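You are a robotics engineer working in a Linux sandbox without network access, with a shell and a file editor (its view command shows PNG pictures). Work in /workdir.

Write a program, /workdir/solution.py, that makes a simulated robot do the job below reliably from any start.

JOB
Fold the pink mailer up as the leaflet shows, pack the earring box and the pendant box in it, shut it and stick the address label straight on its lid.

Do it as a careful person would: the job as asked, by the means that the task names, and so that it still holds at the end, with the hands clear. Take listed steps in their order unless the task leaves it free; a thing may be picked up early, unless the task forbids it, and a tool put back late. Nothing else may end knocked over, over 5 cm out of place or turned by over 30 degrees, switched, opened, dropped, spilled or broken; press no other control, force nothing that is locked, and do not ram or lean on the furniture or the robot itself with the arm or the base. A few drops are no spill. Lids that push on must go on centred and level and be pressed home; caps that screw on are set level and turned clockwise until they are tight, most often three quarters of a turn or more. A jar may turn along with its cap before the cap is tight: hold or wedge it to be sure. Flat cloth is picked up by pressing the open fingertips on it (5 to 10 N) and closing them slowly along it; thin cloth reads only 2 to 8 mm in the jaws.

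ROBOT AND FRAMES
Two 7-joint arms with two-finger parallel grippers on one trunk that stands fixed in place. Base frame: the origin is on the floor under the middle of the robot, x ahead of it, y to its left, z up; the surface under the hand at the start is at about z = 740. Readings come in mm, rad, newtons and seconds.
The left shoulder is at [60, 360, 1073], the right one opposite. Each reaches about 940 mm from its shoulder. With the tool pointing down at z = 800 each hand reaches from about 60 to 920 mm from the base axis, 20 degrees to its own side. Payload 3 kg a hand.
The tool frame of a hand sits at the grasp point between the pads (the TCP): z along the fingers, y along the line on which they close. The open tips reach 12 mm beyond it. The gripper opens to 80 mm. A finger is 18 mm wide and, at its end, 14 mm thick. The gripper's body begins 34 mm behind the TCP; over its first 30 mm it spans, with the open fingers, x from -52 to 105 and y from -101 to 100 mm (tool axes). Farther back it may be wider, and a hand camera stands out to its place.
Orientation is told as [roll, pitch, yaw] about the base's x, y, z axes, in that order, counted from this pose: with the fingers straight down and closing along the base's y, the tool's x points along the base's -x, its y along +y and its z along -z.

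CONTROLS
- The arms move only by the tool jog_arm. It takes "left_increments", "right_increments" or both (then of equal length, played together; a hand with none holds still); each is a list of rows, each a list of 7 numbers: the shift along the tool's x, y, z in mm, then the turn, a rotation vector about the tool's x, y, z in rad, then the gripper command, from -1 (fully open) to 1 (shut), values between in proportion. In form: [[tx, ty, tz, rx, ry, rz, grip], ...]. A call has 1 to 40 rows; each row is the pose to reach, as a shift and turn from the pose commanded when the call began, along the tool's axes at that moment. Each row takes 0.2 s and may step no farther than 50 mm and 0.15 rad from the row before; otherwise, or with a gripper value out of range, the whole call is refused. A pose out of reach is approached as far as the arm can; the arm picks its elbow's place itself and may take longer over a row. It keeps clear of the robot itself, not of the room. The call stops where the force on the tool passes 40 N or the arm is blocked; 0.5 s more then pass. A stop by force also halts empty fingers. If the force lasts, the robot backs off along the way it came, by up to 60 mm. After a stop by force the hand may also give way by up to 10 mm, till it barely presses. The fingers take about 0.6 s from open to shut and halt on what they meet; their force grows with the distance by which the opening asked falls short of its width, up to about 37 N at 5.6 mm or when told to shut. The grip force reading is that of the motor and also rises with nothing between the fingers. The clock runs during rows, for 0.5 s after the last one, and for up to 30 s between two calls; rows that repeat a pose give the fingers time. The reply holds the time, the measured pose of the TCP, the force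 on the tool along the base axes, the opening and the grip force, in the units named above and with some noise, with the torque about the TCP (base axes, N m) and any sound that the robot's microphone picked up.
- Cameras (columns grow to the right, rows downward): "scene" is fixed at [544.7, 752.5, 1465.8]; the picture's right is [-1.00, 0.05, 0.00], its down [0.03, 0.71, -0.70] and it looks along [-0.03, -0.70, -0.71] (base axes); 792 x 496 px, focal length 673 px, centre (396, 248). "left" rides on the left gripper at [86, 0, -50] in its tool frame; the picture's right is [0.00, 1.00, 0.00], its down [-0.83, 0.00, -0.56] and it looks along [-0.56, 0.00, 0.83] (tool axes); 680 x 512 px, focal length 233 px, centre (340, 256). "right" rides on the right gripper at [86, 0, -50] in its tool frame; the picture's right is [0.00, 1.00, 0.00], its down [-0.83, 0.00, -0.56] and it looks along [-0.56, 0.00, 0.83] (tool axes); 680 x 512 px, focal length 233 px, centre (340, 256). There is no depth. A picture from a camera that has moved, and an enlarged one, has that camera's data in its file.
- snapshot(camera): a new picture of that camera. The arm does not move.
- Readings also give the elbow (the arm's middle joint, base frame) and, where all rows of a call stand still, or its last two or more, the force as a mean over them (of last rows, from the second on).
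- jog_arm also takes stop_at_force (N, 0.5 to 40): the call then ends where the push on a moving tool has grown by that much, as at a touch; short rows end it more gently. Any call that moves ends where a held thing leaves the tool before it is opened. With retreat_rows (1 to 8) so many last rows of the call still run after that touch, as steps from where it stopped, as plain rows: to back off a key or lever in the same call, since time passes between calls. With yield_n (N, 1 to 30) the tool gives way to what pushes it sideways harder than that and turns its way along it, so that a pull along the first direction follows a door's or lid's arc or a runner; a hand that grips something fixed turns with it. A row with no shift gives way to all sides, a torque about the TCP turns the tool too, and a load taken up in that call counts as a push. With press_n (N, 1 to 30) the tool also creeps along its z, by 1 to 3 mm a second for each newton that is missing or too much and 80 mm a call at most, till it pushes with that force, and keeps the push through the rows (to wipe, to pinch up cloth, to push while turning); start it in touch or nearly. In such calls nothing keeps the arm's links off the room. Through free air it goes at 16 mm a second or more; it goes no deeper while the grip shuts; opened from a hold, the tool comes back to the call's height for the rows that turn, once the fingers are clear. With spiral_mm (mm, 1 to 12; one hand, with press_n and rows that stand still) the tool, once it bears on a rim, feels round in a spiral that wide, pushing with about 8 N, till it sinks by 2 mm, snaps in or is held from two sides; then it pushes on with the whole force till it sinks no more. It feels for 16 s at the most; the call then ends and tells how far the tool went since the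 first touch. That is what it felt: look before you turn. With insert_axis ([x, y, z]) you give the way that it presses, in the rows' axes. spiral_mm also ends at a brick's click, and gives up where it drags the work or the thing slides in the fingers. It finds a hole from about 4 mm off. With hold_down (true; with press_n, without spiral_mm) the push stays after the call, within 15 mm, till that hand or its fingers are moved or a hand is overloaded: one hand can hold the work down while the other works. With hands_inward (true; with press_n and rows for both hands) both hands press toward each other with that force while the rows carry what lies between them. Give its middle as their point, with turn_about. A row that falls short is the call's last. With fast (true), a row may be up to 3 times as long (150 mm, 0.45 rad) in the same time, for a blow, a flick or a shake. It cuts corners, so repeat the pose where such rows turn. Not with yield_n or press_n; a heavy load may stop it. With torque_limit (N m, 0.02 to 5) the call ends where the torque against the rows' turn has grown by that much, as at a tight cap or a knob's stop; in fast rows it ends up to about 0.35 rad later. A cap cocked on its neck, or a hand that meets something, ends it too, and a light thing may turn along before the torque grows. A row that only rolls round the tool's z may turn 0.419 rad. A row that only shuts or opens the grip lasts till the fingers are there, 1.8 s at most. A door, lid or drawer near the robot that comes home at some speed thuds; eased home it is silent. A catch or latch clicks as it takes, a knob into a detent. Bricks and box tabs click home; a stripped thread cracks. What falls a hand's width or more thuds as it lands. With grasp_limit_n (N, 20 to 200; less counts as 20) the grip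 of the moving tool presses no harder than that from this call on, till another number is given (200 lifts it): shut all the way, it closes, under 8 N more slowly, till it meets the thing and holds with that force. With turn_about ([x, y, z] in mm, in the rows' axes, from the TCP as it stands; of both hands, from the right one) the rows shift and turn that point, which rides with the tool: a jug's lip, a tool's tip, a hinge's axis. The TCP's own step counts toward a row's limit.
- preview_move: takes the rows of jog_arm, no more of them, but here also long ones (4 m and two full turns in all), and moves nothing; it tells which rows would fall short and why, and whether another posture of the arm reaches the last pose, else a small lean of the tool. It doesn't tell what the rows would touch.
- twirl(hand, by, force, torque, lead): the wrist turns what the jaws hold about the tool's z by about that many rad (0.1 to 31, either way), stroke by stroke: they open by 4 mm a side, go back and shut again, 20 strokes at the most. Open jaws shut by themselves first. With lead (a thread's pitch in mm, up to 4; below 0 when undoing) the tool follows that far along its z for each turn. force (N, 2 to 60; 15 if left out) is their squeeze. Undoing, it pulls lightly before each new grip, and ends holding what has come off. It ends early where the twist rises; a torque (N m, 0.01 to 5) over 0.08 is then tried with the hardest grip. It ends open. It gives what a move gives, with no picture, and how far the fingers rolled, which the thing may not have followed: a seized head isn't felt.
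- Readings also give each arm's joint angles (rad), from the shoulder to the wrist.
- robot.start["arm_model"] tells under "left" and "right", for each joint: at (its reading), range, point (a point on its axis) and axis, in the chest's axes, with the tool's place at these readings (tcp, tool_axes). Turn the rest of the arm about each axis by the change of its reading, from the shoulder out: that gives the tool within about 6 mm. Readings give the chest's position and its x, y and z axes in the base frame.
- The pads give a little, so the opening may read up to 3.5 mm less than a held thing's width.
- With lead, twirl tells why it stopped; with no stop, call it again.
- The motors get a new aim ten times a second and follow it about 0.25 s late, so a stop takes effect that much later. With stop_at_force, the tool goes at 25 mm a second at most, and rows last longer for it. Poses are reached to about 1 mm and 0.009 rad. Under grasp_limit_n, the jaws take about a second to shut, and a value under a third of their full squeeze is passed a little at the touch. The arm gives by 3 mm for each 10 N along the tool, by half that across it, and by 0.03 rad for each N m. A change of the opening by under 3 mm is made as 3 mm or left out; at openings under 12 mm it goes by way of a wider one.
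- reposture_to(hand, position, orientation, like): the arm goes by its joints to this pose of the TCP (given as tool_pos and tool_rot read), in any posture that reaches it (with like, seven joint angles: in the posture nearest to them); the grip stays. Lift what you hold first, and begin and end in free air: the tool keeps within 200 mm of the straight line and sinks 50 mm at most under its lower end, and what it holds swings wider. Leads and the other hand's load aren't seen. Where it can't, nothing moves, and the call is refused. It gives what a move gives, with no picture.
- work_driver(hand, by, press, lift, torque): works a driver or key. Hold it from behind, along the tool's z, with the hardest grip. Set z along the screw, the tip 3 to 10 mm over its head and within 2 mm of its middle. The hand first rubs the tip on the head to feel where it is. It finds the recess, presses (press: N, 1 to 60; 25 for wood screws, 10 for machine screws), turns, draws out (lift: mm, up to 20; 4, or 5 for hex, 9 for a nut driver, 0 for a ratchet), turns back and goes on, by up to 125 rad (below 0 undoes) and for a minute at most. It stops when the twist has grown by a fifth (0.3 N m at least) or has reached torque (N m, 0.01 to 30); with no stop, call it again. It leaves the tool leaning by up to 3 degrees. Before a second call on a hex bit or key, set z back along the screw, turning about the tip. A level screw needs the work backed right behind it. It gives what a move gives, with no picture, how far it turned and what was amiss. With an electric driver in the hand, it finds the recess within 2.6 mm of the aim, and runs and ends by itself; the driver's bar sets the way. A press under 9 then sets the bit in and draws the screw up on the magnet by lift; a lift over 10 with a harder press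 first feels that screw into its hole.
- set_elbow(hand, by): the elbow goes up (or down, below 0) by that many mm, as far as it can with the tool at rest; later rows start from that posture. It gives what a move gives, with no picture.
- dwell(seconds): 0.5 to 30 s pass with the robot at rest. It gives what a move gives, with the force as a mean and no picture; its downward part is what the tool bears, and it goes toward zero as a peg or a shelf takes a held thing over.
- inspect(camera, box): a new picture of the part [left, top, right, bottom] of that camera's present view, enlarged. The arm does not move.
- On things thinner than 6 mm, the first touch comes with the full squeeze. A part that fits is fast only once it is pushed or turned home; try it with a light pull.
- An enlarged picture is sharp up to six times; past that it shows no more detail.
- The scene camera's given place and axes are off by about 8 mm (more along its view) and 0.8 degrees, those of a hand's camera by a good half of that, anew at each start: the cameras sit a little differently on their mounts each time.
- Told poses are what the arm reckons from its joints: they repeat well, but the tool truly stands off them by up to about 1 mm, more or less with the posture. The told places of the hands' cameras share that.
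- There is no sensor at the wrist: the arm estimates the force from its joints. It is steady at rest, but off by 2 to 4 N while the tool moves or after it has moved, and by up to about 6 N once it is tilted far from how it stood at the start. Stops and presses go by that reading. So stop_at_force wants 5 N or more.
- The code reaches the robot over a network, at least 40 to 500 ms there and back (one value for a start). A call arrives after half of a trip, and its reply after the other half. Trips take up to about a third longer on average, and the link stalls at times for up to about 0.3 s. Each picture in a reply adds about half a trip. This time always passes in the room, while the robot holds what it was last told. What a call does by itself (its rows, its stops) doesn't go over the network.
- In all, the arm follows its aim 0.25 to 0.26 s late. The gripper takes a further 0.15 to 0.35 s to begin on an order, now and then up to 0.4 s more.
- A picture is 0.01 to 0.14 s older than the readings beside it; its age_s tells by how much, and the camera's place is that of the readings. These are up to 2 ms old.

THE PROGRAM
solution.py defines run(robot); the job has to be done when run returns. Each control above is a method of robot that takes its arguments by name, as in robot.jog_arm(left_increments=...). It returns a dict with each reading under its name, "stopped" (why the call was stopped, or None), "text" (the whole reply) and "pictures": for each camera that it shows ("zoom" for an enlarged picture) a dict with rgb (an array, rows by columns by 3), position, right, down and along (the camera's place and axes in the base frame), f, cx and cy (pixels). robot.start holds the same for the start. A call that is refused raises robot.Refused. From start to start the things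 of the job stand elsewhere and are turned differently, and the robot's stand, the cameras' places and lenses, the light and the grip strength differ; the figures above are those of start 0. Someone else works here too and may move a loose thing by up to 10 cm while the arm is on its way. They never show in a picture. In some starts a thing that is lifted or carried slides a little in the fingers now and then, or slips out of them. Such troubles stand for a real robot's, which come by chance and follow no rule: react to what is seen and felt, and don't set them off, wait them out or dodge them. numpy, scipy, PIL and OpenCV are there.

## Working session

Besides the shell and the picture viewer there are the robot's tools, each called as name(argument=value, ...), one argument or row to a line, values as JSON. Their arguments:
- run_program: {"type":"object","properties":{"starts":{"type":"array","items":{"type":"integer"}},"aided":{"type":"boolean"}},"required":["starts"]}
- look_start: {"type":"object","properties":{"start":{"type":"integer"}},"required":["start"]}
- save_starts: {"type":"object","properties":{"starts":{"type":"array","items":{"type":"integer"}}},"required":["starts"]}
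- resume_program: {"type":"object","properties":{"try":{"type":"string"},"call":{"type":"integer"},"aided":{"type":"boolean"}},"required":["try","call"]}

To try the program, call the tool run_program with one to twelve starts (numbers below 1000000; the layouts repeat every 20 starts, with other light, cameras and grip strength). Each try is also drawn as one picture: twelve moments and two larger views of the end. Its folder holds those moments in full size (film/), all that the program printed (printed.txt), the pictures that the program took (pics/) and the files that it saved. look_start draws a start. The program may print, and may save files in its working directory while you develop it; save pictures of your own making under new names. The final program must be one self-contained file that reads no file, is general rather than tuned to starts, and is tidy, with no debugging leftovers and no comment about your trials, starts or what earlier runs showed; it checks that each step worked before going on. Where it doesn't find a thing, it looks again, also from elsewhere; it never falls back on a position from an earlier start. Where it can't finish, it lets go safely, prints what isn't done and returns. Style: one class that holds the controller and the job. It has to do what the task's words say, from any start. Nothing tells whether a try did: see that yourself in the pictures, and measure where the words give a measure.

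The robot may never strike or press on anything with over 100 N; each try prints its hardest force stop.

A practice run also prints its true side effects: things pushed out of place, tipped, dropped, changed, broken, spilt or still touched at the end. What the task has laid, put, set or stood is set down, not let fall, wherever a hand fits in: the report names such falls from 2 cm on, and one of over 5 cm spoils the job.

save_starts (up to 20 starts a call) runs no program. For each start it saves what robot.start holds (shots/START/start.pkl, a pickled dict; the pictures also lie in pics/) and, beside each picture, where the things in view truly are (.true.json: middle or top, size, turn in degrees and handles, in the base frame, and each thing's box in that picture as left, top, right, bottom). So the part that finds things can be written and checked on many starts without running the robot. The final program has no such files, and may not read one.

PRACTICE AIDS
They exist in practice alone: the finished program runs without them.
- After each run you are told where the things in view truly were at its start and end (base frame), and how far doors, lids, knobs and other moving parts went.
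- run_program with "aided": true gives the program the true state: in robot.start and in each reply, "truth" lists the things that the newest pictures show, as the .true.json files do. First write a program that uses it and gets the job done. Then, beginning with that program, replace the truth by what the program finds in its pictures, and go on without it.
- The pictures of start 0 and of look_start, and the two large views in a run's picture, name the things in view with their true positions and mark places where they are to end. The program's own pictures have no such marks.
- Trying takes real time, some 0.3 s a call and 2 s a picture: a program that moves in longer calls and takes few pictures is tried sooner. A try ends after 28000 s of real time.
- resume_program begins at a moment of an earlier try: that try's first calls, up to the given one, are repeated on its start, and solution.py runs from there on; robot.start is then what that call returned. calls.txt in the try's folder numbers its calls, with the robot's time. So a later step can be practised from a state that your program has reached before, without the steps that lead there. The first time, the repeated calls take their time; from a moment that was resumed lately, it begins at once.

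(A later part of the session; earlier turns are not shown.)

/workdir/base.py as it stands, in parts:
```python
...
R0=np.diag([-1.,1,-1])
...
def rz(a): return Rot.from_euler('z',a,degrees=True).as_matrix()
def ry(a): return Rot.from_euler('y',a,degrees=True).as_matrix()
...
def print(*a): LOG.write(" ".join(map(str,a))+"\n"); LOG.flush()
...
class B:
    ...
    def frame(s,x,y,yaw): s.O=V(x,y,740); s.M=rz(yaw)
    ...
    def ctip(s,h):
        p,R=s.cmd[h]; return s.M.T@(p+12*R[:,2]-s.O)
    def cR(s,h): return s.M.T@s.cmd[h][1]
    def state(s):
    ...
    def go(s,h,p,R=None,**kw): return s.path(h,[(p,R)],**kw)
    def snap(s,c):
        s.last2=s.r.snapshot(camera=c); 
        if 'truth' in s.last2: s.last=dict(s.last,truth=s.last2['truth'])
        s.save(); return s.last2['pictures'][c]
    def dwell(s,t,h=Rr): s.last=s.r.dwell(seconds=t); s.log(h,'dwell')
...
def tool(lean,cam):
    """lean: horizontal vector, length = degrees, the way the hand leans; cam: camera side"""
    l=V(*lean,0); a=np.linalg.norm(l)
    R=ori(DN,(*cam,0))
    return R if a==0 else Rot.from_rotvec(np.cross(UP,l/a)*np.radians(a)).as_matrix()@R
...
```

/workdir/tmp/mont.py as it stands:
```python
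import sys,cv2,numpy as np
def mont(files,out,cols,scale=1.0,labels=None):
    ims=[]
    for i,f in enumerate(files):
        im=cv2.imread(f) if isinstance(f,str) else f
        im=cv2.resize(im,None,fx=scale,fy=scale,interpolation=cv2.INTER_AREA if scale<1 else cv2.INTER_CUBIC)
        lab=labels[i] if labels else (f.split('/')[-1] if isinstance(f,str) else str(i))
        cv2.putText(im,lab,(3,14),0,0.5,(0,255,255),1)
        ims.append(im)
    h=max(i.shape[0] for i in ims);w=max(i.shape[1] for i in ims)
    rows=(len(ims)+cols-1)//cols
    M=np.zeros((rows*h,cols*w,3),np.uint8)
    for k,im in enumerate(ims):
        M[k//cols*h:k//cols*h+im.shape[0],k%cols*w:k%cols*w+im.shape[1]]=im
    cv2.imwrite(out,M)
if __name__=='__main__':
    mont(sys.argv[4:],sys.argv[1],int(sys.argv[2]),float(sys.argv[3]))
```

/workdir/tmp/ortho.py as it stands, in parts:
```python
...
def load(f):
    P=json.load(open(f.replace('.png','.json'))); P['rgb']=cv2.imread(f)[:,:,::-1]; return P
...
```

View /workdir/tmp/m.png

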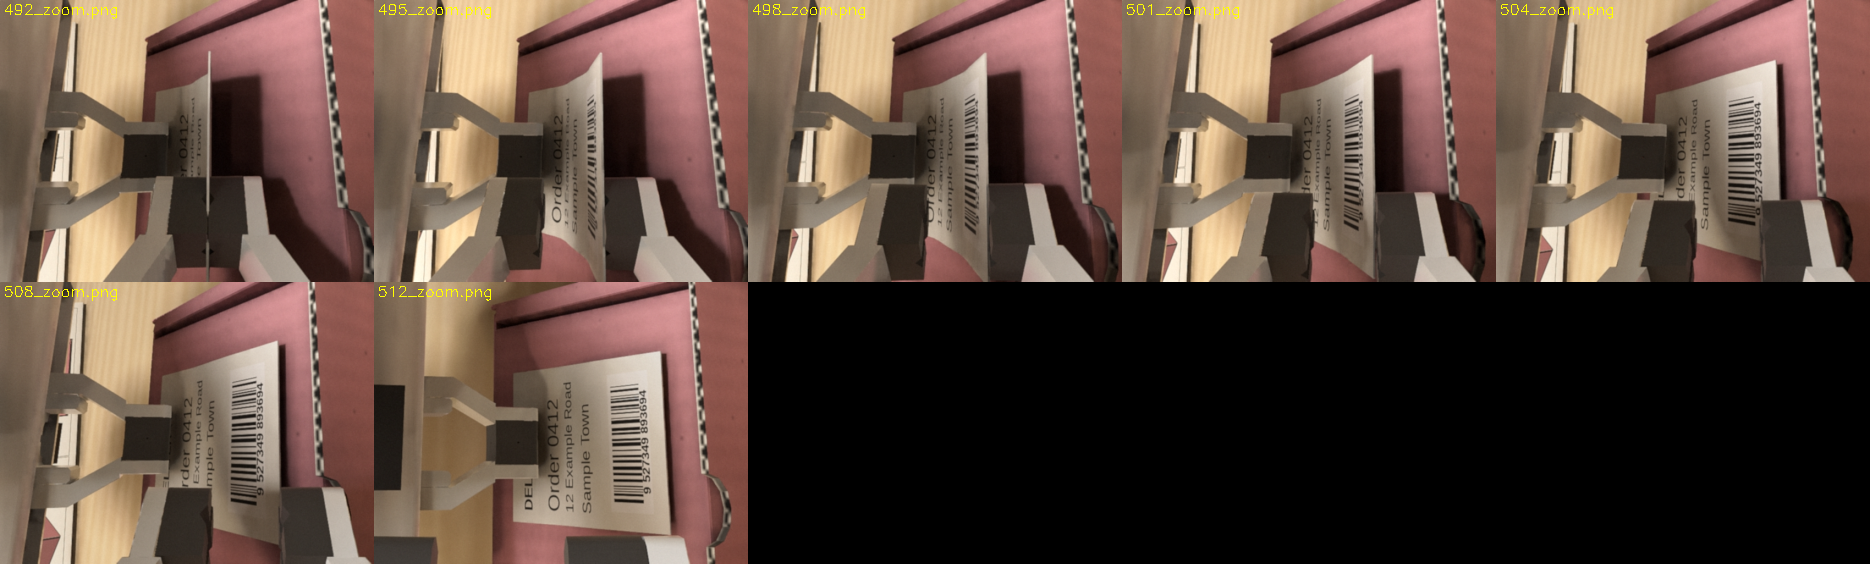

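```bash
cd /workdir
cp /tmp/x.py tmp/x_label.py; python3 - <<'E'
import pickle,numpy as np
for n in range(20):
    s=pickle.load(open(f'/workdir/shots/{n}/start.pkl','rb'))
    print(n,np.round(s['left_tool_pos']),np.round(s['right_tool_pos']),np.round(s['chest position']),np.round(s['pictures']['left']['f']),np.round(s['pictures']['right']['f']),s['pictures']['left']['rgb'].shape,np.round(s['left_tool_rot'],2),np.round(s['left_joint angles'],1))
print(s.keys(), s['pictures']['left'].keys())
E
cat > /tmp/x.py <<'E'
def run(robot):
    b=B(robot); b.frame(0,0,0); out=[]
    P={h:(b.ctip(h),b.cR(h)) for h in (L,Rr)}
    for h,sg in ((L,1),(Rr,-1)):
        o=Rr if h==L else L
        b.go(o,(480,-sg*330,270),R0,step=48,rs=.14)
        for p,R in (((450,sg*70,250),R0),((560,sg*130,230),rz(-sg*90)@R0),((640,sg*20,270),rz(-sg*30)@ry(30)@R0),((520,-sg*40,230),rz(sg*55)@R0)):
            b.go(h,p,R,step=48,rs=.14); b.dwell(.5,h); pic=b.snap(h); b.state()
            out.append(dict(h=h,pic={k:v for k,v in pic.items()},pos=b.last2[h+'_tool_pos'],rot=b.last2[h+'_tool_rot'],truth=dict(b.th)))
        b.go(h,(480,sg*330,270),R0,step=48,rs=.14); pic=b.snap(h); b.state()
        out.append(dict(h=h,pic=pic,pos=b.last2[h+'_tool_pos'],rot=b.last2[h+'_tool_rot'],truth=dict(b.th)))
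    pickle.dump(out,open('views.pkl','wb'))
E
./mk
```

```text
0 [ 494.  294. 1011.] [ 482. -186. 1021.] [   0.    0. 1073.] 233.0 233.0 (512, 680, 3) [0. 0. 0.] [ 0.1 -0.2  0.1  2.5  0.   0.9  0.1]
1 [ 568.  302. 1078.] [ 502. -174. 1020.] [   0.   -0. 1073.] 233.0 233.0 (512, 680, 3) [0. 0. 0.] [ 0.1 -0.1  0.1  2.2  0.   1.1  0.1]
2 [ 497.  258. 1036.] [ 598. -216. 1037.] [  -0.   -0. 1073.] 233.0 233.0 (512, 680, 3) [0. 0. 0.] [ 0.1 -0.3  0.1  2.4  0.   1.   0.2]
3 [ 474.  296. 1002.] [ 601. -144.  998.] [  -0.    0. 1073.] 233.0 233.0 (512, 680, 3) [0. 0. 0.] [ 0.1 -0.3  0.1  2.6  0.   0.9  0.1]
4 [ 548.  249. 1000.] [ 596. -188. 1083.] [   0.   -0. 1073.] 233.0 233.0 (512, 680, 3) [0. 0. 0.] [ 0.1 -0.1  0.1  2.3  0.   0.9  0.2]
5 [ 476.  271. 1003.] [ 524. -151. 1045.] [  -0.    0. 1073.] 233.0 233.0 (512, 680, 3) [0. 0. 0.] [ 0.1 -0.3  0.1  2.6  0.   0.9  0.2]
6 [ 472.  262. 1010.] [ 517. -128. 1074.] [   0.    0. 1073.] 233.0 233.0 (512, 680, 3) [0. 0. 0.] [ 0.1 -0.3  0.1  2.6  0.1  0.9  0.2]
7 [ 569.  262. 1050.] [ 537. -169. 1084.] [  -0.    0. 1073.] 233.0 233.0 (512, 680, 3) [0. 0. 0.] [ 0.1 -0.1  0.1  2.2  0.   1.   0.2]
8 [476. 225. 988.] [ 516. -178. 1078.] [   0.    0. 1073.] 233.0 233.0 (512, 680, 3) [0. 0. 0.] [ 0.2 -0.2  0.1  2.5  0.   0.8  0.3]
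9 [ 480.  359. 1033.] [ 626. -150. 1016.] [   0.   -0. 1073.] 233.0 233.0 (512, 680, 3) [0. 0. 0.] [ 0.  -0.3 -0.   2.5 -0.   0.9  0. ]
10 [ 468.  284. 1064.] [ 541. -146.  982.] [   0.    0. 1073.] 233.0 233.0 (512, 680, 3) [ 0. -0.  0.] [ 0.1 -0.4  0.1  2.5  0.   1.   0.1]
11 [508. 248. 991.] [ 528. -198. 1078.] [   0.    0. 1073.] 233.0 233.0 (512, 680, 3) [0. 0. 0.] [ 0.1 -0.1  0.1  2.5  0.   0.8  0.2]
12 [ 527.  278. 1034.] [ 512. -138. 1032.] [   0.    0. 1073.] 233.0 233.0 (512, 680, 3) [0. 0. 0.] [ 0.1 -0.2  0.1  2.4  0.   0.9  0.2]
13 [ 522.  264. 1009.] [ 648. -233. 1000.] [   0.    0. 1073.] 233.0 233.0 (512, 680, 3) [0. 0. 0.] [ 0.1 -0.1  0.1  2.4  0.   0.9  0.2]
14 [562. 352. 997.] [ 515. -223. 1058.] [  -0.   -0. 1073.] 233.0 233.0 (512, 680, 3) [ 0. -0.  0.] [ 0.  -0.   0.   2.3  0.   0.9  0. ]
15 [ 510.  250. 1083.] [ 638. -155.  990.] [  -0.    0. 1073.] 233.0 233.0 (512, 680, 3) [ 0. -0. -0.] [ 0.1 -0.3  0.1  2.3  0.   1.1  0.2]
16 [464. 226. 991.] [ 540. -102.  993.] [   0.   -0. 1073.] 233.0 233.0 (512, 680, 3) [0. 0. 0.] [ 0.2 -0.3  0.1  2.6  0.   0.8  0.3]
17 [ 550.  353. 1030.] [ 628. -192. 1058.] [  -0.   -0. 1073.] 233.0 233.0 (512, 680, 3) [-0.  0.  0.] [ 0.  -0.1  0.   2.3  0.   0.9  0. ]
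18 [ 497.  236. 1013.] [ 525. -124. 1030.] [  -0.    0. 1073.] 233.0 233.0 (512, 680, 3) [0. 0. 0.] [ 0.1 -0.2  0.1  2.5  0.   0.9  0.3]
19 [ 485.  332. 1018.] [ 663. -148. 1083.] [  -0.    0. 1073.] 233.0 233.0 (512, 680, 3) [0. 0. 0.] [-0.  -0.3  0.1  2.5  0.   0.9  0. ]
dict_keys(['stopped', 'text', 'time_s', 'left_tool_pos', 'left_tool_rot', 'left_force', 'left_moment', 'left_finger_gap', 'left_finger_force', 'left_joint angles', 'left_elbow', 'right_tool_pos', 'right_tool_rot', 'right_force', 'right_moment', 'right_finger_gap', 'right_finger_force', 'right_joint angles', 'right_elbow', 'chest position', 'chest axes', 'pictures', 'arm_model']) dict_keys(['position', 'right', 'down', 'along', 'f', 'cx', 'cy', 'age_s', 'rgb'])
```

run_program(
  starts=[0,3,6,10,12,17],
  aided=true,
)

```text
start 0: the program crashed; ended at 6 s after 4 calls; force stops 0; side effects: none; picture: runs/054_start0/film.png
truly, at the start (base frame, mm): pink mailer middle [499.0, -15.0, 741.0], turned -111.0 degrees; earring box middle [484.0, 326.0, 760.0], turned -101.0 degrees; pink mailer inside top [503.0, -16.0, 743.0], turned -111.0 degrees; pendant box middle [592.0, 306.0, 760.0], turned -101.0 degrees; address label middle [504.0, -295.0, 815.0], turned -115.0 degrees; order board middle [543.0, 315.0, 745.0], turned -101.0 degrees; label feeder middle [543.0, -313.0, 777.0], turned -115.0 degrees; pink mailer right inner wall middle [436.0, -185.0, 741.0], turned to 0.0 degrees (shut 90.0, open 0.0); pink mailer right wall top middle [447.0, -153.0, 741.0], turned to 0.0 degrees (shut 90.0, open 0.0); pink mailer right outer wall middle [459.0, -122.0, 741.0], turned to -0.0 degrees (shut 90.0, open 0.0); pink mailer right back ear middle [541.0, -141.0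, 741.0], turned to 0.0 degrees (shut 90.0, open 0.0); pink mailer left inner wall middle [563.0, 155.0, 741.0], turned to 0.0 degrees (shut 90.0, open 0.0); pink mailer right front ear middle [385.0, -83.0, 741.0], turned to -0.0 degrees (shut 90.0, open 0.0); pink mailer right lid wing middle [623.0, -162.0, 741.0], turned to 0.0 degrees (shut 90.0, open 0.0); pink mailer left wall top middle [551.0, 124.0, 741.0], turned to 0.0 degrees (shut 90.0, open 0.0); pink mailer back wall middle [579.0, -45.0, 741.0], turned to -0.0 degrees (shut 90.0, open 0.0)
truly, at the end (base frame, mm): pink mailer middle [499.0, -15.0, 741.0], turned -111.0 degrees; earring box middle [484.0, 326.0, 760.0], turned -101.0 degrees; pink mailer inside top [503.0, -16.0, 743.0], turned -111.0 degrees; pendant box middle [592.0, 306.0, 760.0], turned -101.0 degrees; address label middle [504.0, -295.0, 815.0], turned -115.0 degrees; label feeder middle [543.0, -313.0, 777.0], turned -115.0 degrees; pink mailer left front ear middle [458.0, 111.0, 741.0], turned to -0.0 degrees (shut 90.0, open 0.0); pink mailer front wall middle [420.0, 15.0, 741.0], turned to 0.0 degrees (shut 90.0, open 0.0); pink mailer left outer wall middle [539.0, 92.0, 741.0], turned to -0.0 degrees (shut 90.0, open 0.0); pink mailer left wall top middle [551.0, 124.0, 741.0], turned to 0.0 degrees (shut 90.0, open 0.0); pink mailer left inner wall middle [563.0, 155.0, 741.0], turned to 0.0 degrees (shut 90.0, open 0.0); pink mailer left back ear middle [614.0, 53.0, 741.0], turned to 0.0 degrees (shut 90.0, open 0.0); pink mailer right front ear middle [385.0, -83.0, 741.0], turned to -0.0 degrees (shut 90.0, open 0.0); pink mailer back wall middle [579.0, -45.0, 741.0], turned to -0.0 degrees (shut 90.0, open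 0.0); pink mailer right inner wall middle [436.0, -185.0, 741.0], turned to 0.0 degrees (shut 90.0, open 0.0); pink mailer right outer wall middle [459.0, -122.0, 741.0], turned to -0.0 degrees (shut 90.0, open 0.0)
truly, parts that move: pink mailer right inner wall turns from 90 (shut) to 0 (open) degrees: 0 at the start, 0 to 0 on the way, 0 at the end; pink mailer right wall top turns from 90 (shut) to 0 (open) degrees: 0 at the start, 0 to 0 on the way, 0 at the end; pink mailer right outer wall turns from 90 (shut) to 0 (open) degrees: -0 at the start, -0 to -0 on the way, -0 at the end; pink mailer right back ear turns from 90 (shut) to 0 (open) degrees: 0 at the start, 0 to 0 on the way, 0 at the end; pink mailer left inner wall turns from 90 (shut) to 0 (open) degrees: 0 at the start, 0 to 0 on the way, 0 at the end; pink mailer right front ear turns from 90 (shut) to 0 (open) degrees: -0 at the start, -0 to -0 on the way, -0 at the end; pink mailer right lid wing turns from 90 (shut) to 0 (open) degrees: 0 at the start, 0 to 0 on the way, 0 at the end; pink mailer left wall top turns from 90 (shut) to 0 (open) degrees: 0 at the start, 0 to 0 on the way, 0 at the end
Traceback (most recent call last):
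  File "solution.py", line 374, in run
    try: run0(robot)
         ~~~~^^^^^^^
  File "solution.py", line 368, in run0
    out.append(dict(h=h,pic={k:v for k,v in pic.items()},pos=b.last2[h+'_tool_pos'],rot=b.last2[h+'_tool_rot'],truth=dict(b.th)))
                                                             ~~~~~~~^^^^^^^^^^^^^^^
KeyError: 'left_tool_pos'

start 3: the program crashed; ended at 5 s after 4 calls; force stops 0; side effects: none; picture: runs/054_start3/film.png
truly, at the start (base frame, mm): pink mailer middle [493.0, -17.0, 741.0], turned -85.0 degrees; earring box middle [504.0, 319.0, 760.0], turned -72.0 degrees; pink mailer inside top [497.0, -17.0, 743.0], turned -85.0 degrees; pendant box middle [609.0, 353.0, 760.0], turned -72.0 degrees; address label middle [529.0, -309.0, 815.0], turned -62.0 degrees; pink mailer right back ear middle [585.0, -113.0, 741.0], turned to 0.0 degrees (shut 90.0, open 0.0); label feeder middle [567.0, -289.0, 777.0], turned -62.0 degrees; pink mailer right lid wing middle [669.0, -95.0, 741.0], turned to 0.0 degrees (shut 90.0, open 0.0); order board middle [561.0, 338.0, 745.0], turned -72.0 degrees; pink mailer right wall top middle [507.0, -165.0, 741.0], turned to 0.0 degrees (shut 90.0, open 0.0); pink mailer right outer wall middle [504.0, -131.0, 741.0], turned to -0.0 degrees (shut 90.0, open 0.0); pink mailer right inner wall middle [510.0, -198.0, 741.0], turned to 0.0 degrees (shut 90.0, open 0.0); pink mailer back wall middle [577.0, -9.0, 741.0], turned to -0.0 degrees (shut 90.0, open 0.0); pink mailer left inner wall middle [475.0, 163.0, 741.0], turned to 0.0 degrees (shut 90.0, open 0.0); pink mailer lid middle [659.0, -1.0, 741.0], turned to -0.0 degrees (shut 90.0, open 0.0); pink mailer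 left wall top middle [479.0, 130.0, 741.0], turned to 0.0 degrees (shut 90.0, open 0.0)
truly, at the end (base frame, mm): pink mailer middle [493.0, -17.0, 741.0], turned -85.0 degrees; earring box middle [504.0, 319.0, 760.0], turned -72.0 degrees; pink mailer inside top [497.0, -17.0, 743.0], turned -85.0 degrees; pendant box middle [609.0, 353.0, 760.0], turned -72.0 degrees; address label middle [529.0, -309.0, 815.0], turned -62.0 degrees; pink mailer left outer wall middle [482.0, 96.0, 741.0], turned to -0.0 degrees (shut 90.0, open 0.0); label feeder middle [567.0, -289.0, 777.0], turned -62.0 degrees; pink mailer left front ear middle [400.0, 78.0, 741.0], turned to -0.0 degrees (shut 90.0, open 0.0); pink mailer left wall top middle [479.0, 130.0, 741.0], turned to 0.0 degrees (shut 90.0, open 0.0); pink mailer left inner wall middle [475.0, 163.0, 741.0], turned to 0.0 degrees (shut 90.0, open 0.0); pink mailer front wall middle [409.0, -25.0, 741.0], turned to 0.0 degrees (shut 90.0, open 0.0); pink mailer left back ear middle [565.0, 94.0, 741.0], turned to 0.0 degrees (shut 90.0, open 0.0); pink mailer back wall middle [577.0, -9.0, 741.0], turned to -0.0 degrees (shut 90.0, open 0.0); pink mailer right inner wall middle [510.0, -198.0, 741.0], turned to 0.0 degrees (shut 90.0, open 0.0); pink mailer right wall top middle [507.0, -165.0, 741.0], turned to 0.0 degrees (shut 90.0, open 0.0); pink mailer right front ear middle [420.0, -129.0, 741.0], turned to -0.0 degrees (shut 90.0, open 0.0)
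truly, parts that move: pink mailer right back ear turns from 90 (shut) to 0 (open) degrees: 0 at the start, 0 to 0 on the way, 0 at the end; pink mailer right lid wing turns from 90 (shut) to 0 (open) degrees: 0 at the start, 0 to 0 on the way, 0 at the end; pink mailer right wall top turns from 90 (shut) to 0 (open) degrees: 0 at the start, 0 to 0 on the way, 0 at the end; pink mailer right outer wall turns from 90 (shut) to 0 (open) degrees: -0 at the start, -0 to -0 on the way, -0 at the end; pink mailer right inner wall turns from 90 (shut) to 0 (open) degrees: 0 at the start, 0 to 0 on the way, 0 at the end; pink mailer back wall turns from 90 (shut) to 0 (open) degrees: -0 at the start, -0 to -0 on the way, -0 at the end; pink mailer left inner wall turns from 90 (shut) to 0 (open) degrees: 0 at the start, 0 to 0 on the way, 0 at the end; pink mailer lid turns from 90 (shut) to 0 (open) degrees: -0 at the start, -0 to -0 on the way, -0 at the end
Traceback (most recent call last):
  File "solution.py", line 374, in run
    try: run0(robot)
         ~~~~^^^^^^^
  File "solution.py", line 368, in run0
    out.append(dict(h=h,pic={k:v for k,v in pic.items()},pos=b.last2[h+'_tool_pos'],rot=b.last2[h+'_tool_rot'],truth=dict(b.th)))
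                                                             ~~~~~~~^^^^^^^^^^^^^^^
KeyError: 'left_tool_pos'

start 6: the program crashed; ended at 5 s after 4 calls; force stops 0; side effects: none; picture: runs/054_start6/film.png
truly, at the start (base frame, mm): pink mailer middle [486.0, 5.0, 741.0], turned -65.0 degrees; earring box middle [491.0, 308.0, 760.0], turned -66.0 degrees; pink mailer inside top [490.0, 6.0, 743.0], turned -65.0 degrees; pendant box middle [591.0, 353.0, 760.0], turned -66.0 degrees; address label middle [487.0, -319.0, 815.0], turned -79.0 degrees; order board middle [546.0, 332.0, 745.0], turned -66.0 degrees; pink mailer left inner wall middle [410.0, 169.0, 741.0], turned to 0.0 degrees (shut 90.0, open 0.0); pink mailer left wall top middle [424.0, 139.0, 741.0], turned to 0.0 degrees (shut 90.0, open 0.0); pink mailer left back ear middle [518.0, 134.0, 741.0], turned to 0.0 degrees (shut 90.0, open 0.0); pink mailer left outer wall middle [438.0, 108.0, 741.0], turned to -0.0 degrees (shut 90.0, open 0.0); pink mailer left lid wing middle [599.0, 160.0, 741.0], turned to 0.0 degrees (shut 90.0, open 0.0); pink mailer right wall top middle [548.0, -130.0, 741.0], turned to 0.0 degrees (shut 90.0, open 0.0); pink mailer right outer wall middle [534.0, -99.0, 741.0], turned to -0.0 degrees (shut 90.0, open 0.0); pink mailer right inner wall middle [562.0, -160.0, 741.0], turned to 0.0 degrees (shut 90.0, open 0.0); pink mailer right front ear middle [454.0, -124.0, 741.0], turned to -0.0 degrees (shut 90.0, open 0.0); label feeder middle [529.0, -311.0, 777.0], turned -79.0 degrees
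truly, at the end (base frame, mm): pink mailer middle [486.0, 5.0, 741.0], turned -65.0 degrees; earring box middle [491.0, 308.0, 760.0], turned -66.0 degrees; pink mailer inside top [490.0, 6.0, 743.0], turned -65.0 degrees; pendant box middle [591.0, 353.0, 760.0], turned -66.0 degrees; address label middle [487.0, -319.0, 815.0], turned -79.0 degrees; label feeder middle [529.0, -311.0, 777.0], turned -79.0 degrees; pink mailer left outer wall middle [438.0, 108.0, 741.0], turned to -0.0 degrees (shut 90.0, open 0.0); pink mailer left wall top middle [424.0, 139.0, 741.0], turned to 0.0 degrees (shut 90.0, open 0.0); pink mailer left front ear middle [367.0, 64.0, 741.0], turned to -0.0 degrees (shut 90.0, open 0.0); pink mailer left back ear middle [518.0, 134.0, 741.0], turned to 0.0 degrees (shut 90.0, open 0.0); pink mailer left inner wall middle [410.0, 169.0, 741.0], turned to 0.0 degrees (shut 90.0, open 0.0); pink mailer front wall middle [409.0, -31.0, 741.0], turned to 0.0 degrees (shut 90.0, open 0.0); pink mailer back wall middle [563.0, 40.0, 741.0], turned to -0.0 degrees (shut 90.0, open 0.0); pink mailer left lid wing middle [599.0, 160.0, 741.0], turned to 0.0 degrees (shut 90.0, open 0.0); pink mailer lid middle [638.0, 75.0, 741.0], turned to -0.0 degrees (shut 90.0, open 0.0); pink mailer right outer wall middle [534.0, -99.0, 741.0], turned to -0.0 degrees (shut 90.0, open 0.0)
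truly, parts that move: pink mailer left inner wall turns from 90 (shut) to 0 (open) degrees: 0 at the start, 0 to 0 on the way, 0 at the end; pink mailer left wall top turns from 90 (shut) to 0 (open) degrees: 0 at the start, 0 to 0 on the way, 0 at the end; pink mailer left back ear turns from 90 (shut) to 0 (open) degrees: 0 at the start, 0 to 0 on the way, 0 at the end; pink mailer left outer wall turns from 90 (shut) to 0 (open) degrees: -0 at the start, -0 to -0 on the way, -0 at the end; pink mailer left lid wing turns from 90 (shut) to 0 (open) degrees: 0 at the start, 0 to 0 on the way, 0 at the end; pink mailer right wall top turns from 90 (shut) to 0 (open) degrees: 0 at the start, 0 to 0 on the way, 0 at the end; pink mailer right outer wall turns from 90 (shut) to 0 (open) degrees: -0 at the start, -0 to -0 on the way, -0 at the end; pink mailer right inner wall turns from 90 (shut) to 0 (open) degrees: 0 at the start, 0 to 0 on the way, 0 at the end
Traceback (most recent call last):
  File "solution.py", line 374, in run
    try: run0(robot)
         ~~~~^^^^^^^
  File "solution.py", line 368, in run0
    out.append(dict(h=h,pic={k:v for k,v in pic.items()},pos=b.last2[h+'_tool_pos'],rot=b.last2[h+'_tool_rot'],truth=dict(b.th)))
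                                                             ~~~~~~~^^^^^^^^^^^^^^^
KeyError: 'left_tool_pos'

start 10: the program crashed; ended at 6 s after 4 calls; force stops 0; side effects: none; picture: runs/054_start10/film.png
truly, at the start (base frame, mm): pink mailer middle [487.0, -14.0, 741.0], turned -85.0 degrees; earring box middle [505.0, 306.0, 760.0], turned -78.0 degrees; pink mailer inside top [491.0, -14.0, 743.0], turned -85.0 degrees; pendant box middle [613.0, 329.0, 760.0], turned -78.0 degrees; address label middle [524.0, -294.0, 815.0], turned -103.0 degrees; pink mailer right wall top middle [500.0, -161.0, 741.0], turned to 0.0 degrees (shut 90.0, open 0.0); pink mailer right outer wall middle [497.0, -127.0, 741.0], turned to -0.0 degrees (shut 90.0, open 0.0); pink mailer right back ear middle [579.0, -110.0, 741.0], turned to 0.0 degrees (shut 90.0, open 0.0); pink mailer right inner wall middle [503.0, -194.0, 741.0], turned to 0.0 degrees (shut 90.0, open 0.0); label feeder middle [566.0, -303.0, 777.0], turned -103.0 degrees; pink mailer right front ear middle [413.0, -124.0, 741.0], turned to -0.0 degrees (shut 90.0, open 0.0); pink mailer right lid wing middle [663.0, -94.0, 741.0], turned to 0.0 degrees (shut 90.0, open 0.0); pink mailer back wall middle [572.0, -7.0, 741.0], turned to -0.0 degrees (shut 90.0, open 0.0); pink mailer lid middle [654.0, 0.0, 741.0], turned to -0.0 degrees (shut 90.0, open 0.0); pink mailer front wall middle [404.0, -21.0, 741.0], turned to 0.0 degrees (shut 90.0, open 0.0); order board middle [564.0, 319.0, 745.0], turned -78.0 degrees
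truly, at the end (base frame, mm): pink mailer middle [487.0, -14.0, 741.0], turned -85.0 degrees; earring box middle [505.0, 306.0, 760.0], turned -78.0 degrees; pink mailer inside top [491.0, -14.0, 743.0], turned -85.0 degrees; pendant box middle [613.0, 329.0, 760.0], turned -78.0 degrees; address label middle [524.0, -294.0, 815.0], turned -103.0 degrees; label feeder middle [566.0, -303.0, 777.0], turned -103.0 degrees; pink mailer left outer wall middle [478.0, 100.0, 741.0], turned to -0.0 degrees (shut 90.0, open 0.0); pink mailer left front ear middle [396.0, 83.0, 741.0], turned to -0.0 degrees (shut 90.0, open 0.0); pink mailer left wall top middle [475.0, 133.0, 741.0], turned to 0.0 degrees (shut 90.0, open 0.0); pink mailer left inner wall middle [472.0, 167.0, 741.0], turned to 0.0 degrees (shut 90.0, open 0.0); pink mailer front wall middle [404.0, -21.0, 741.0], turned to 0.0 degrees (shut 90.0, open 0.0); pink mailer left back ear middle [562.0, 96.0, 741.0], turned to 0.0 degrees (shut 90.0, open 0.0); pink mailer back wall middle [572.0, -7.0, 741.0], turned to -0.0 degrees (shut 90.0, open 0.0); pink mailer right inner wall middle [503.0, -194.0, 741.0], turned to 0.0 degrees (shut 90.0, open 0.0); pink mailer right front ear middle [413.0, -124.0, 741.0], turned to -0.0 degrees (shut 90.0, open 0.0); pink mailer left lid wing middle [647.0, 94.0, 741.0], turned to 0.0 degrees (shut 90.0, open 0.0)
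truly, parts that move: pink mailer right wall top turns from 90 (shut) to 0 (open) degrees: 0 at the start, 0 to 0 on the way, 0 at the end; pink mailer right outer wall turns from 90 (shut) to 0 (open) degrees: -0 at the start, -0 to -0 on the way, -0 at the end; pink mailer right back ear turns from 90 (shut) to 0 (open) degrees: 0 at the start, 0 to 0 on the way, 0 at the end; pink mailer right inner wall turns from 90 (shut) to 0 (open) degrees: 0 at the start, 0 to 0 on the way, 0 at the end; pink mailer right front ear turns from 90 (shut) to 0 (open) degrees: -0 at the start, -0 to -0 on the way, -0 at the end; pink mailer right lid wing turns from 90 (shut) to 0 (open) degrees: 0 at the start, 0 to 0 on the way, 0 at the end; pink mailer back wall turns from 90 (shut) to 0 (open) degrees: -0 at the start, -0 to -0 on the way, -0 at the end; pink mailer lid turns from 90 (shut) to 0 (open) degrees: -0 at the start, -0 to -0 on the way, -0 at the end
Traceback (most recent call last):
  File "solution.py", line 374, in run
    try: run0(robot)
         ~~~~^^^^^^^
  File "solution.py", line 368, in run0
    out.append(dict(h=h,pic={k:v for k,v in pic.items()},pos=b.last2[h+'_tool_pos'],rot=b.last2[h+'_tool_rot'],truth=dict(b.th)))
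                                                             ~~~~~~~^^^^^^^^^^^^^^^
KeyError: 'left_tool_pos'

start 12: the program crashed; ended at 5 s after 4 calls; force stops 0; side effects: none; picture: runs/054_start12/film.png
truly, at the start (base frame, mm): pink mailer middle [473.0, -28.0, 741.0], turned -69.0 degrees; earring box middle [534.0, 352.0, 760.0], turned -114.0 degrees; pink mailer inside top [477.0, -26.0, 743.0], turned -69.0 degrees; pendant box middle [635.0, 307.0, 760.0], turned -114.0 degrees; address label middle [558.0, -312.0, 815.0], turned -65.0 degrees; pink mailer right outer wall middle [514.0, -134.0, 741.0], turned to -0.0 degrees (shut 90.0, open 0.0); pink mailer right wall top middle [526.0, -166.0, 741.0], turned to 0.0 degrees (shut 90.0, open 0.0); pink mailer right inner wall middle [538.0, -197.0, 741.0], turned to 0.0 degrees (shut 90.0, open 0.0); order board middle [589.0, 328.0, 745.0], turned -114.0 degrees; pink mailer right front ear middle [433.0, -154.0, 741.0], turned to -0.0 degrees (shut 90.0, open 0.0); pink mailer right back ear middle [588.0, -94.0, 741.0], turned to 0.0 degrees (shut 90.0, open 0.0); label feeder middle [597.0, -294.0, 777.0], turned -65.0 degrees; pink mailer front wall middle [394.0, -58.0, 741.0], turned to 0.0 degrees (shut 90.0, open 0.0); pink mailer back wall middle [552.0, 3.0, 741.0], turned to -0.0 degrees (shut 90.0, open 0.0); pink mailer right lid wing middle [663.0, -55.0, 741.0], turned to 0.0 degrees (shut 90.0, open 0.0); pink mailer left lid wing middle [595.0, 121.0, 741.0], turned to 0.0 degrees (shut 90.0, open 0.0)
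truly, at the end (base frame, mm): pink mailer middle [473.0, -28.0, 741.0], turned -69.0 degrees; earring box middle [534.0, 352.0, 760.0], turned -114.0 degrees; pink mailer inside top [477.0, -26.0, 743.0], turned -69.0 degrees; pendant box middle [635.0, 307.0, 760.0], turned -114.0 degrees; address label middle [558.0, -312.0, 815.0], turned -65.0 degrees; pink mailer left outer wall middle [432.0, 79.0, 741.0], turned to -0.0 degrees (shut 90.0, open 0.0); pink mailer left wall top middle [420.0, 110.0, 741.0], turned to 0.0 degrees (shut 90.0, open 0.0); pink mailer left back ear middle [513.0, 99.0, 741.0], turned to 0.0 degrees (shut 90.0, open 0.0); pink mailer left inner wall middle [408.0, 141.0, 741.0], turned to 0.0 degrees (shut 90.0, open 0.0); label feeder middle [597.0, -294.0, 777.0], turned -65.0 degrees; pink mailer left front ear middle [358.0, 39.0, 741.0], turned to -0.0 degrees (shut 90.0, open 0.0); pink mailer back wall middle [552.0, 3.0, 741.0], turned to -0.0 degrees (shut 90.0, open 0.0); pink mailer front wall middle [394.0, -58.0, 741.0], turned to 0.0 degrees (shut 90.0, open 0.0); pink mailer left lid wing middle [595.0, 121.0, 741.0], turned to 0.0 degrees (shut 90.0, open 0.0); pink mailer right inner wall middle [538.0, -197.0, 741.0], turned to 0.0 degrees (shut 90.0, open 0.0); pink mailer lid middle [629.0, 33.0, 741.0], turned to -0.0 degrees (shut 90.0, open 0.0)
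truly, parts that move: pink mailer right outer wall turns from 90 (shut) to 0 (open) degrees: -0 at the start, -0 to -0 on the way, -0 at the end; pink mailer right wall top turns from 90 (shut) to 0 (open) degrees: 0 at the start, 0 to 0 on the way, 0 at the end; pink mailer right inner wall turns from 90 (shut) to 0 (open) degrees: 0 at the start, 0 to 0 on the way, 0 at the end; pink mailer right front ear turns from 90 (shut) to 0 (open) degrees: -0 at the start, -0 to -0 on the way, -0 at the end; pink mailer right back ear turns from 90 (shut) to 0 (open) degrees: 0 at the start, 0 to 0 on the way, 0 at the end; pink mailer front wall turns from 90 (shut) to 0 (open) degrees: 0 at the start, 0 to 0 on the way, 0 at the end; pink mailer back wall turns from 90 (shut) to 0 (open) degrees: -0 at the start, -0 to -0 on the way, -0 at the end; pink mailer right lid wing turns from 90 (shut) to 0 (open) degrees: 0 at the start, 0 to 0 on the way, 0 at the end
Traceback (most recent call last):
  File "solution.py", line 374, in run
    try: run0(robot)
         ~~~~^^^^^^^
  File "solution.py", line 368, in run0
    out.append(dict(h=h,pic={k:v for k,v in pic.items()},pos=b.last2[h+'_tool_pos'],rot=b.last2[h+'_tool_rot'],truth=dict(b.th)))
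                                                             ~~~~~~~^^^^^^^^^^^^^^^
KeyError: 'left_tool_pos'

start 17: the program crashed; ended at 5 s after 4 calls; force stops 0; side effects: none; picture: runs/054_start17/film.png
truly, at the start (base frame, mm): pink mailer middle [478.0, -8.0, 741.0], turned -93.0 degrees; earring box middle [499.0, 317.0, 760.0], turned -87.0 degrees; pink mailer inside top [482.0, -8.0, 743.0], turned -93.0 degrees; pendant box middle [609.0, 323.0, 760.0], turned -87.0 degrees; address label middle [530.0, -325.0, 815.0], turned -87.0 degrees; order board middle [559.0, 320.0, 745.0], turned -87.0 degrees; label feeder middle [573.0, -323.0, 777.0], turned -87.0 degrees; pink mailer right lid wing middle [642.0, -110.0, 741.0], turned to 0.0 degrees (shut 90.0, open 0.0); pink mailer right back ear middle [557.0, -115.0, 741.0], turned to 0.0 degrees (shut 90.0, open 0.0); pink mailer left inner wall middle [486.0, 173.0, 741.0], turned to 0.0 degrees (shut 90.0, open 0.0); pink mailer right inner wall middle [470.0, -189.0, 741.0], turned to 0.0 degrees (shut 90.0, open 0.0); pink mailer right wall top middle [472.0, -156.0, 741.0], turned to 0.0 degrees (shut 90.0, open 0.0); pink mailer right outer wall middle [473.0, -122.0, 741.0], turned to -0.0 degrees (shut 90.0, open 0.0); pink mailer lid middle [645.0, -15.0, 741.0], turned to -0.0 degrees (shut 90.0, open 0.0); pink mailer left wall top middle [485.0, 140.0, 741.0], turned to 0.0 degrees (shut 90.0, open 0.0); pink mailer back wall middle [563.0, -12.0, 741.0], turned to -0.0 degrees (shut 90.0, open 0.0)
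truly, at the end (base frame, mm): pink mailer middle [478.0, -8.0, 741.0], turned -93.0 degrees; earring box middle [499.0, 317.0, 760.0], turned -87.0 degrees; pink mailer inside top [482.0, -8.0, 743.0], turned -93.0 degrees; pendant box middle [609.0, 323.0, 760.0], turned -87.0 degrees; address label middle [530.0, -325.0, 815.0], turned -87.0 degrees; label feeder middle [573.0, -323.0, 777.0], turned -87.0 degrees; pink mailer left outer wall middle [483.0, 106.0, 741.0], turned to -0.0 degrees (shut 90.0, open 0.0); pink mailer left front ear middle [400.0, 99.0, 741.0], turned to -0.0 degrees (shut 90.0, open 0.0); pink mailer left wall top middle [485.0, 140.0, 741.0], turned to 0.0 degrees (shut 90.0, open 0.0); pink mailer front wall middle [394.0, -4.0, 741.0], turned to 0.0 degrees (shut 90.0, open 0.0); pink mailer left inner wall middle [486.0, 173.0, 741.0], turned to 0.0 degrees (shut 90.0, open 0.0); pink mailer left back ear middle [566.0, 92.0, 741.0], turned to 0.0 degrees (shut 90.0, open 0.0); pink mailer back wall middle [563.0, -12.0, 741.0], turned to -0.0 degrees (shut 90.0, open 0.0); pink mailer right inner wall middle [470.0, -189.0, 741.0], turned to 0.0 degrees (shut 90.0, open 0.0); pink mailer right front ear middle [391.0, -108.0, 741.0], turned to -0.0 degrees (shut 90.0, open 0.0); pink mailer right outer wall middle [473.0, -122.0, 741.0], turned to -0.0 degrees (shut 90.0, open 0.0)
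truly, parts that move: pink mailer right lid wing turns from 90 (shut) to 0 (open) degrees: 0 at the start, 0 to 0 on the way, 0 at the end; pink mailer right back ear turns from 90 (shut) to 0 (open) degrees: 0 at the start, 0 to 0 on the way, 0 at the end; pink mailer left inner wall turns from 90 (shut) to 0 (open) degrees: 0 at the start, 0 to 0 on the way, 0 at the end; pink mailer right inner wall turns from 90 (shut) to 0 (open) degrees: 0 at the start, 0 to 0 on the way, 0 at the end; pink mailer right wall top turns from 90 (shut) to 0 (open) degrees: 0 at the start, 0 to 0 on the way, 0 at the end; pink mailer right outer wall turns from 90 (shut) to 0 (open) degrees: -0 at the start, -0 to -0 on the way, -0 at the end; pink mailer lid turns from 90 (shut) to 0 (open) degrees: -0 at the start, -0 to -0 on the way, -0 at the end; pink mailer left wall top turns from 90 (shut) to 0 (open) degrees: 0 at the start, 0 to 0 on the way, 0 at the end
Traceback (most recent call last):
  File "solution.py", line 374, in run
    try: run0(robot)
         ~~~~^^^^^^^
  File "solution.py", line 368, in run0
    out.append(dict(h=h,pic={k:v for k,v in pic.items()},pos=b.last2[h+'_tool_pos'],rot=b.last2[h+'_tool_rot'],truth=dict(b.th)))
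                                                             ~~~~~~~^^^^^^^^^^^^^^^
KeyError: 'left_tool_pos'
```

```bash
cd /workdir; ls -d runs/05[4-9]*; python3 tmp/mont.py tmp/m.png 5 0.55 $(ls runs/055*/pics/*.png | grep -v /000_)  $(ls runs/057*/pics/*.png | grep -v /000_)
```

```text
runs/054_start0
runs/054_start10
runs/054_start12
runs/054_start17
runs/054_start3
runs/054_start6ls: cannot access 'runs/055*/pics/*.png': No such file or directory
ls: cannot access 'runs/057*/pics/*.png': No such file or directory
Traceback (most recent call last):
  File "/workdir/tmp/mont.py", line 17, in <module>
    mont(sys.argv[4:],sys.argv[1],int(sys.argv[2]),float(sys.argv[3]))
    ~~~~^^^^^^^^^^^^^^^^^^^^^^^^^^^^^^^^^^^^^^^^^^^^^^^^^^^^^^^^^^^^^^
  File "/workdir/tmp/mont.py", line 10, in mont
    h=max(i.shape[0] for i in ims);w=max(i.shape[1] for i in ims)
ValueError: max() iterable argument is empty
```

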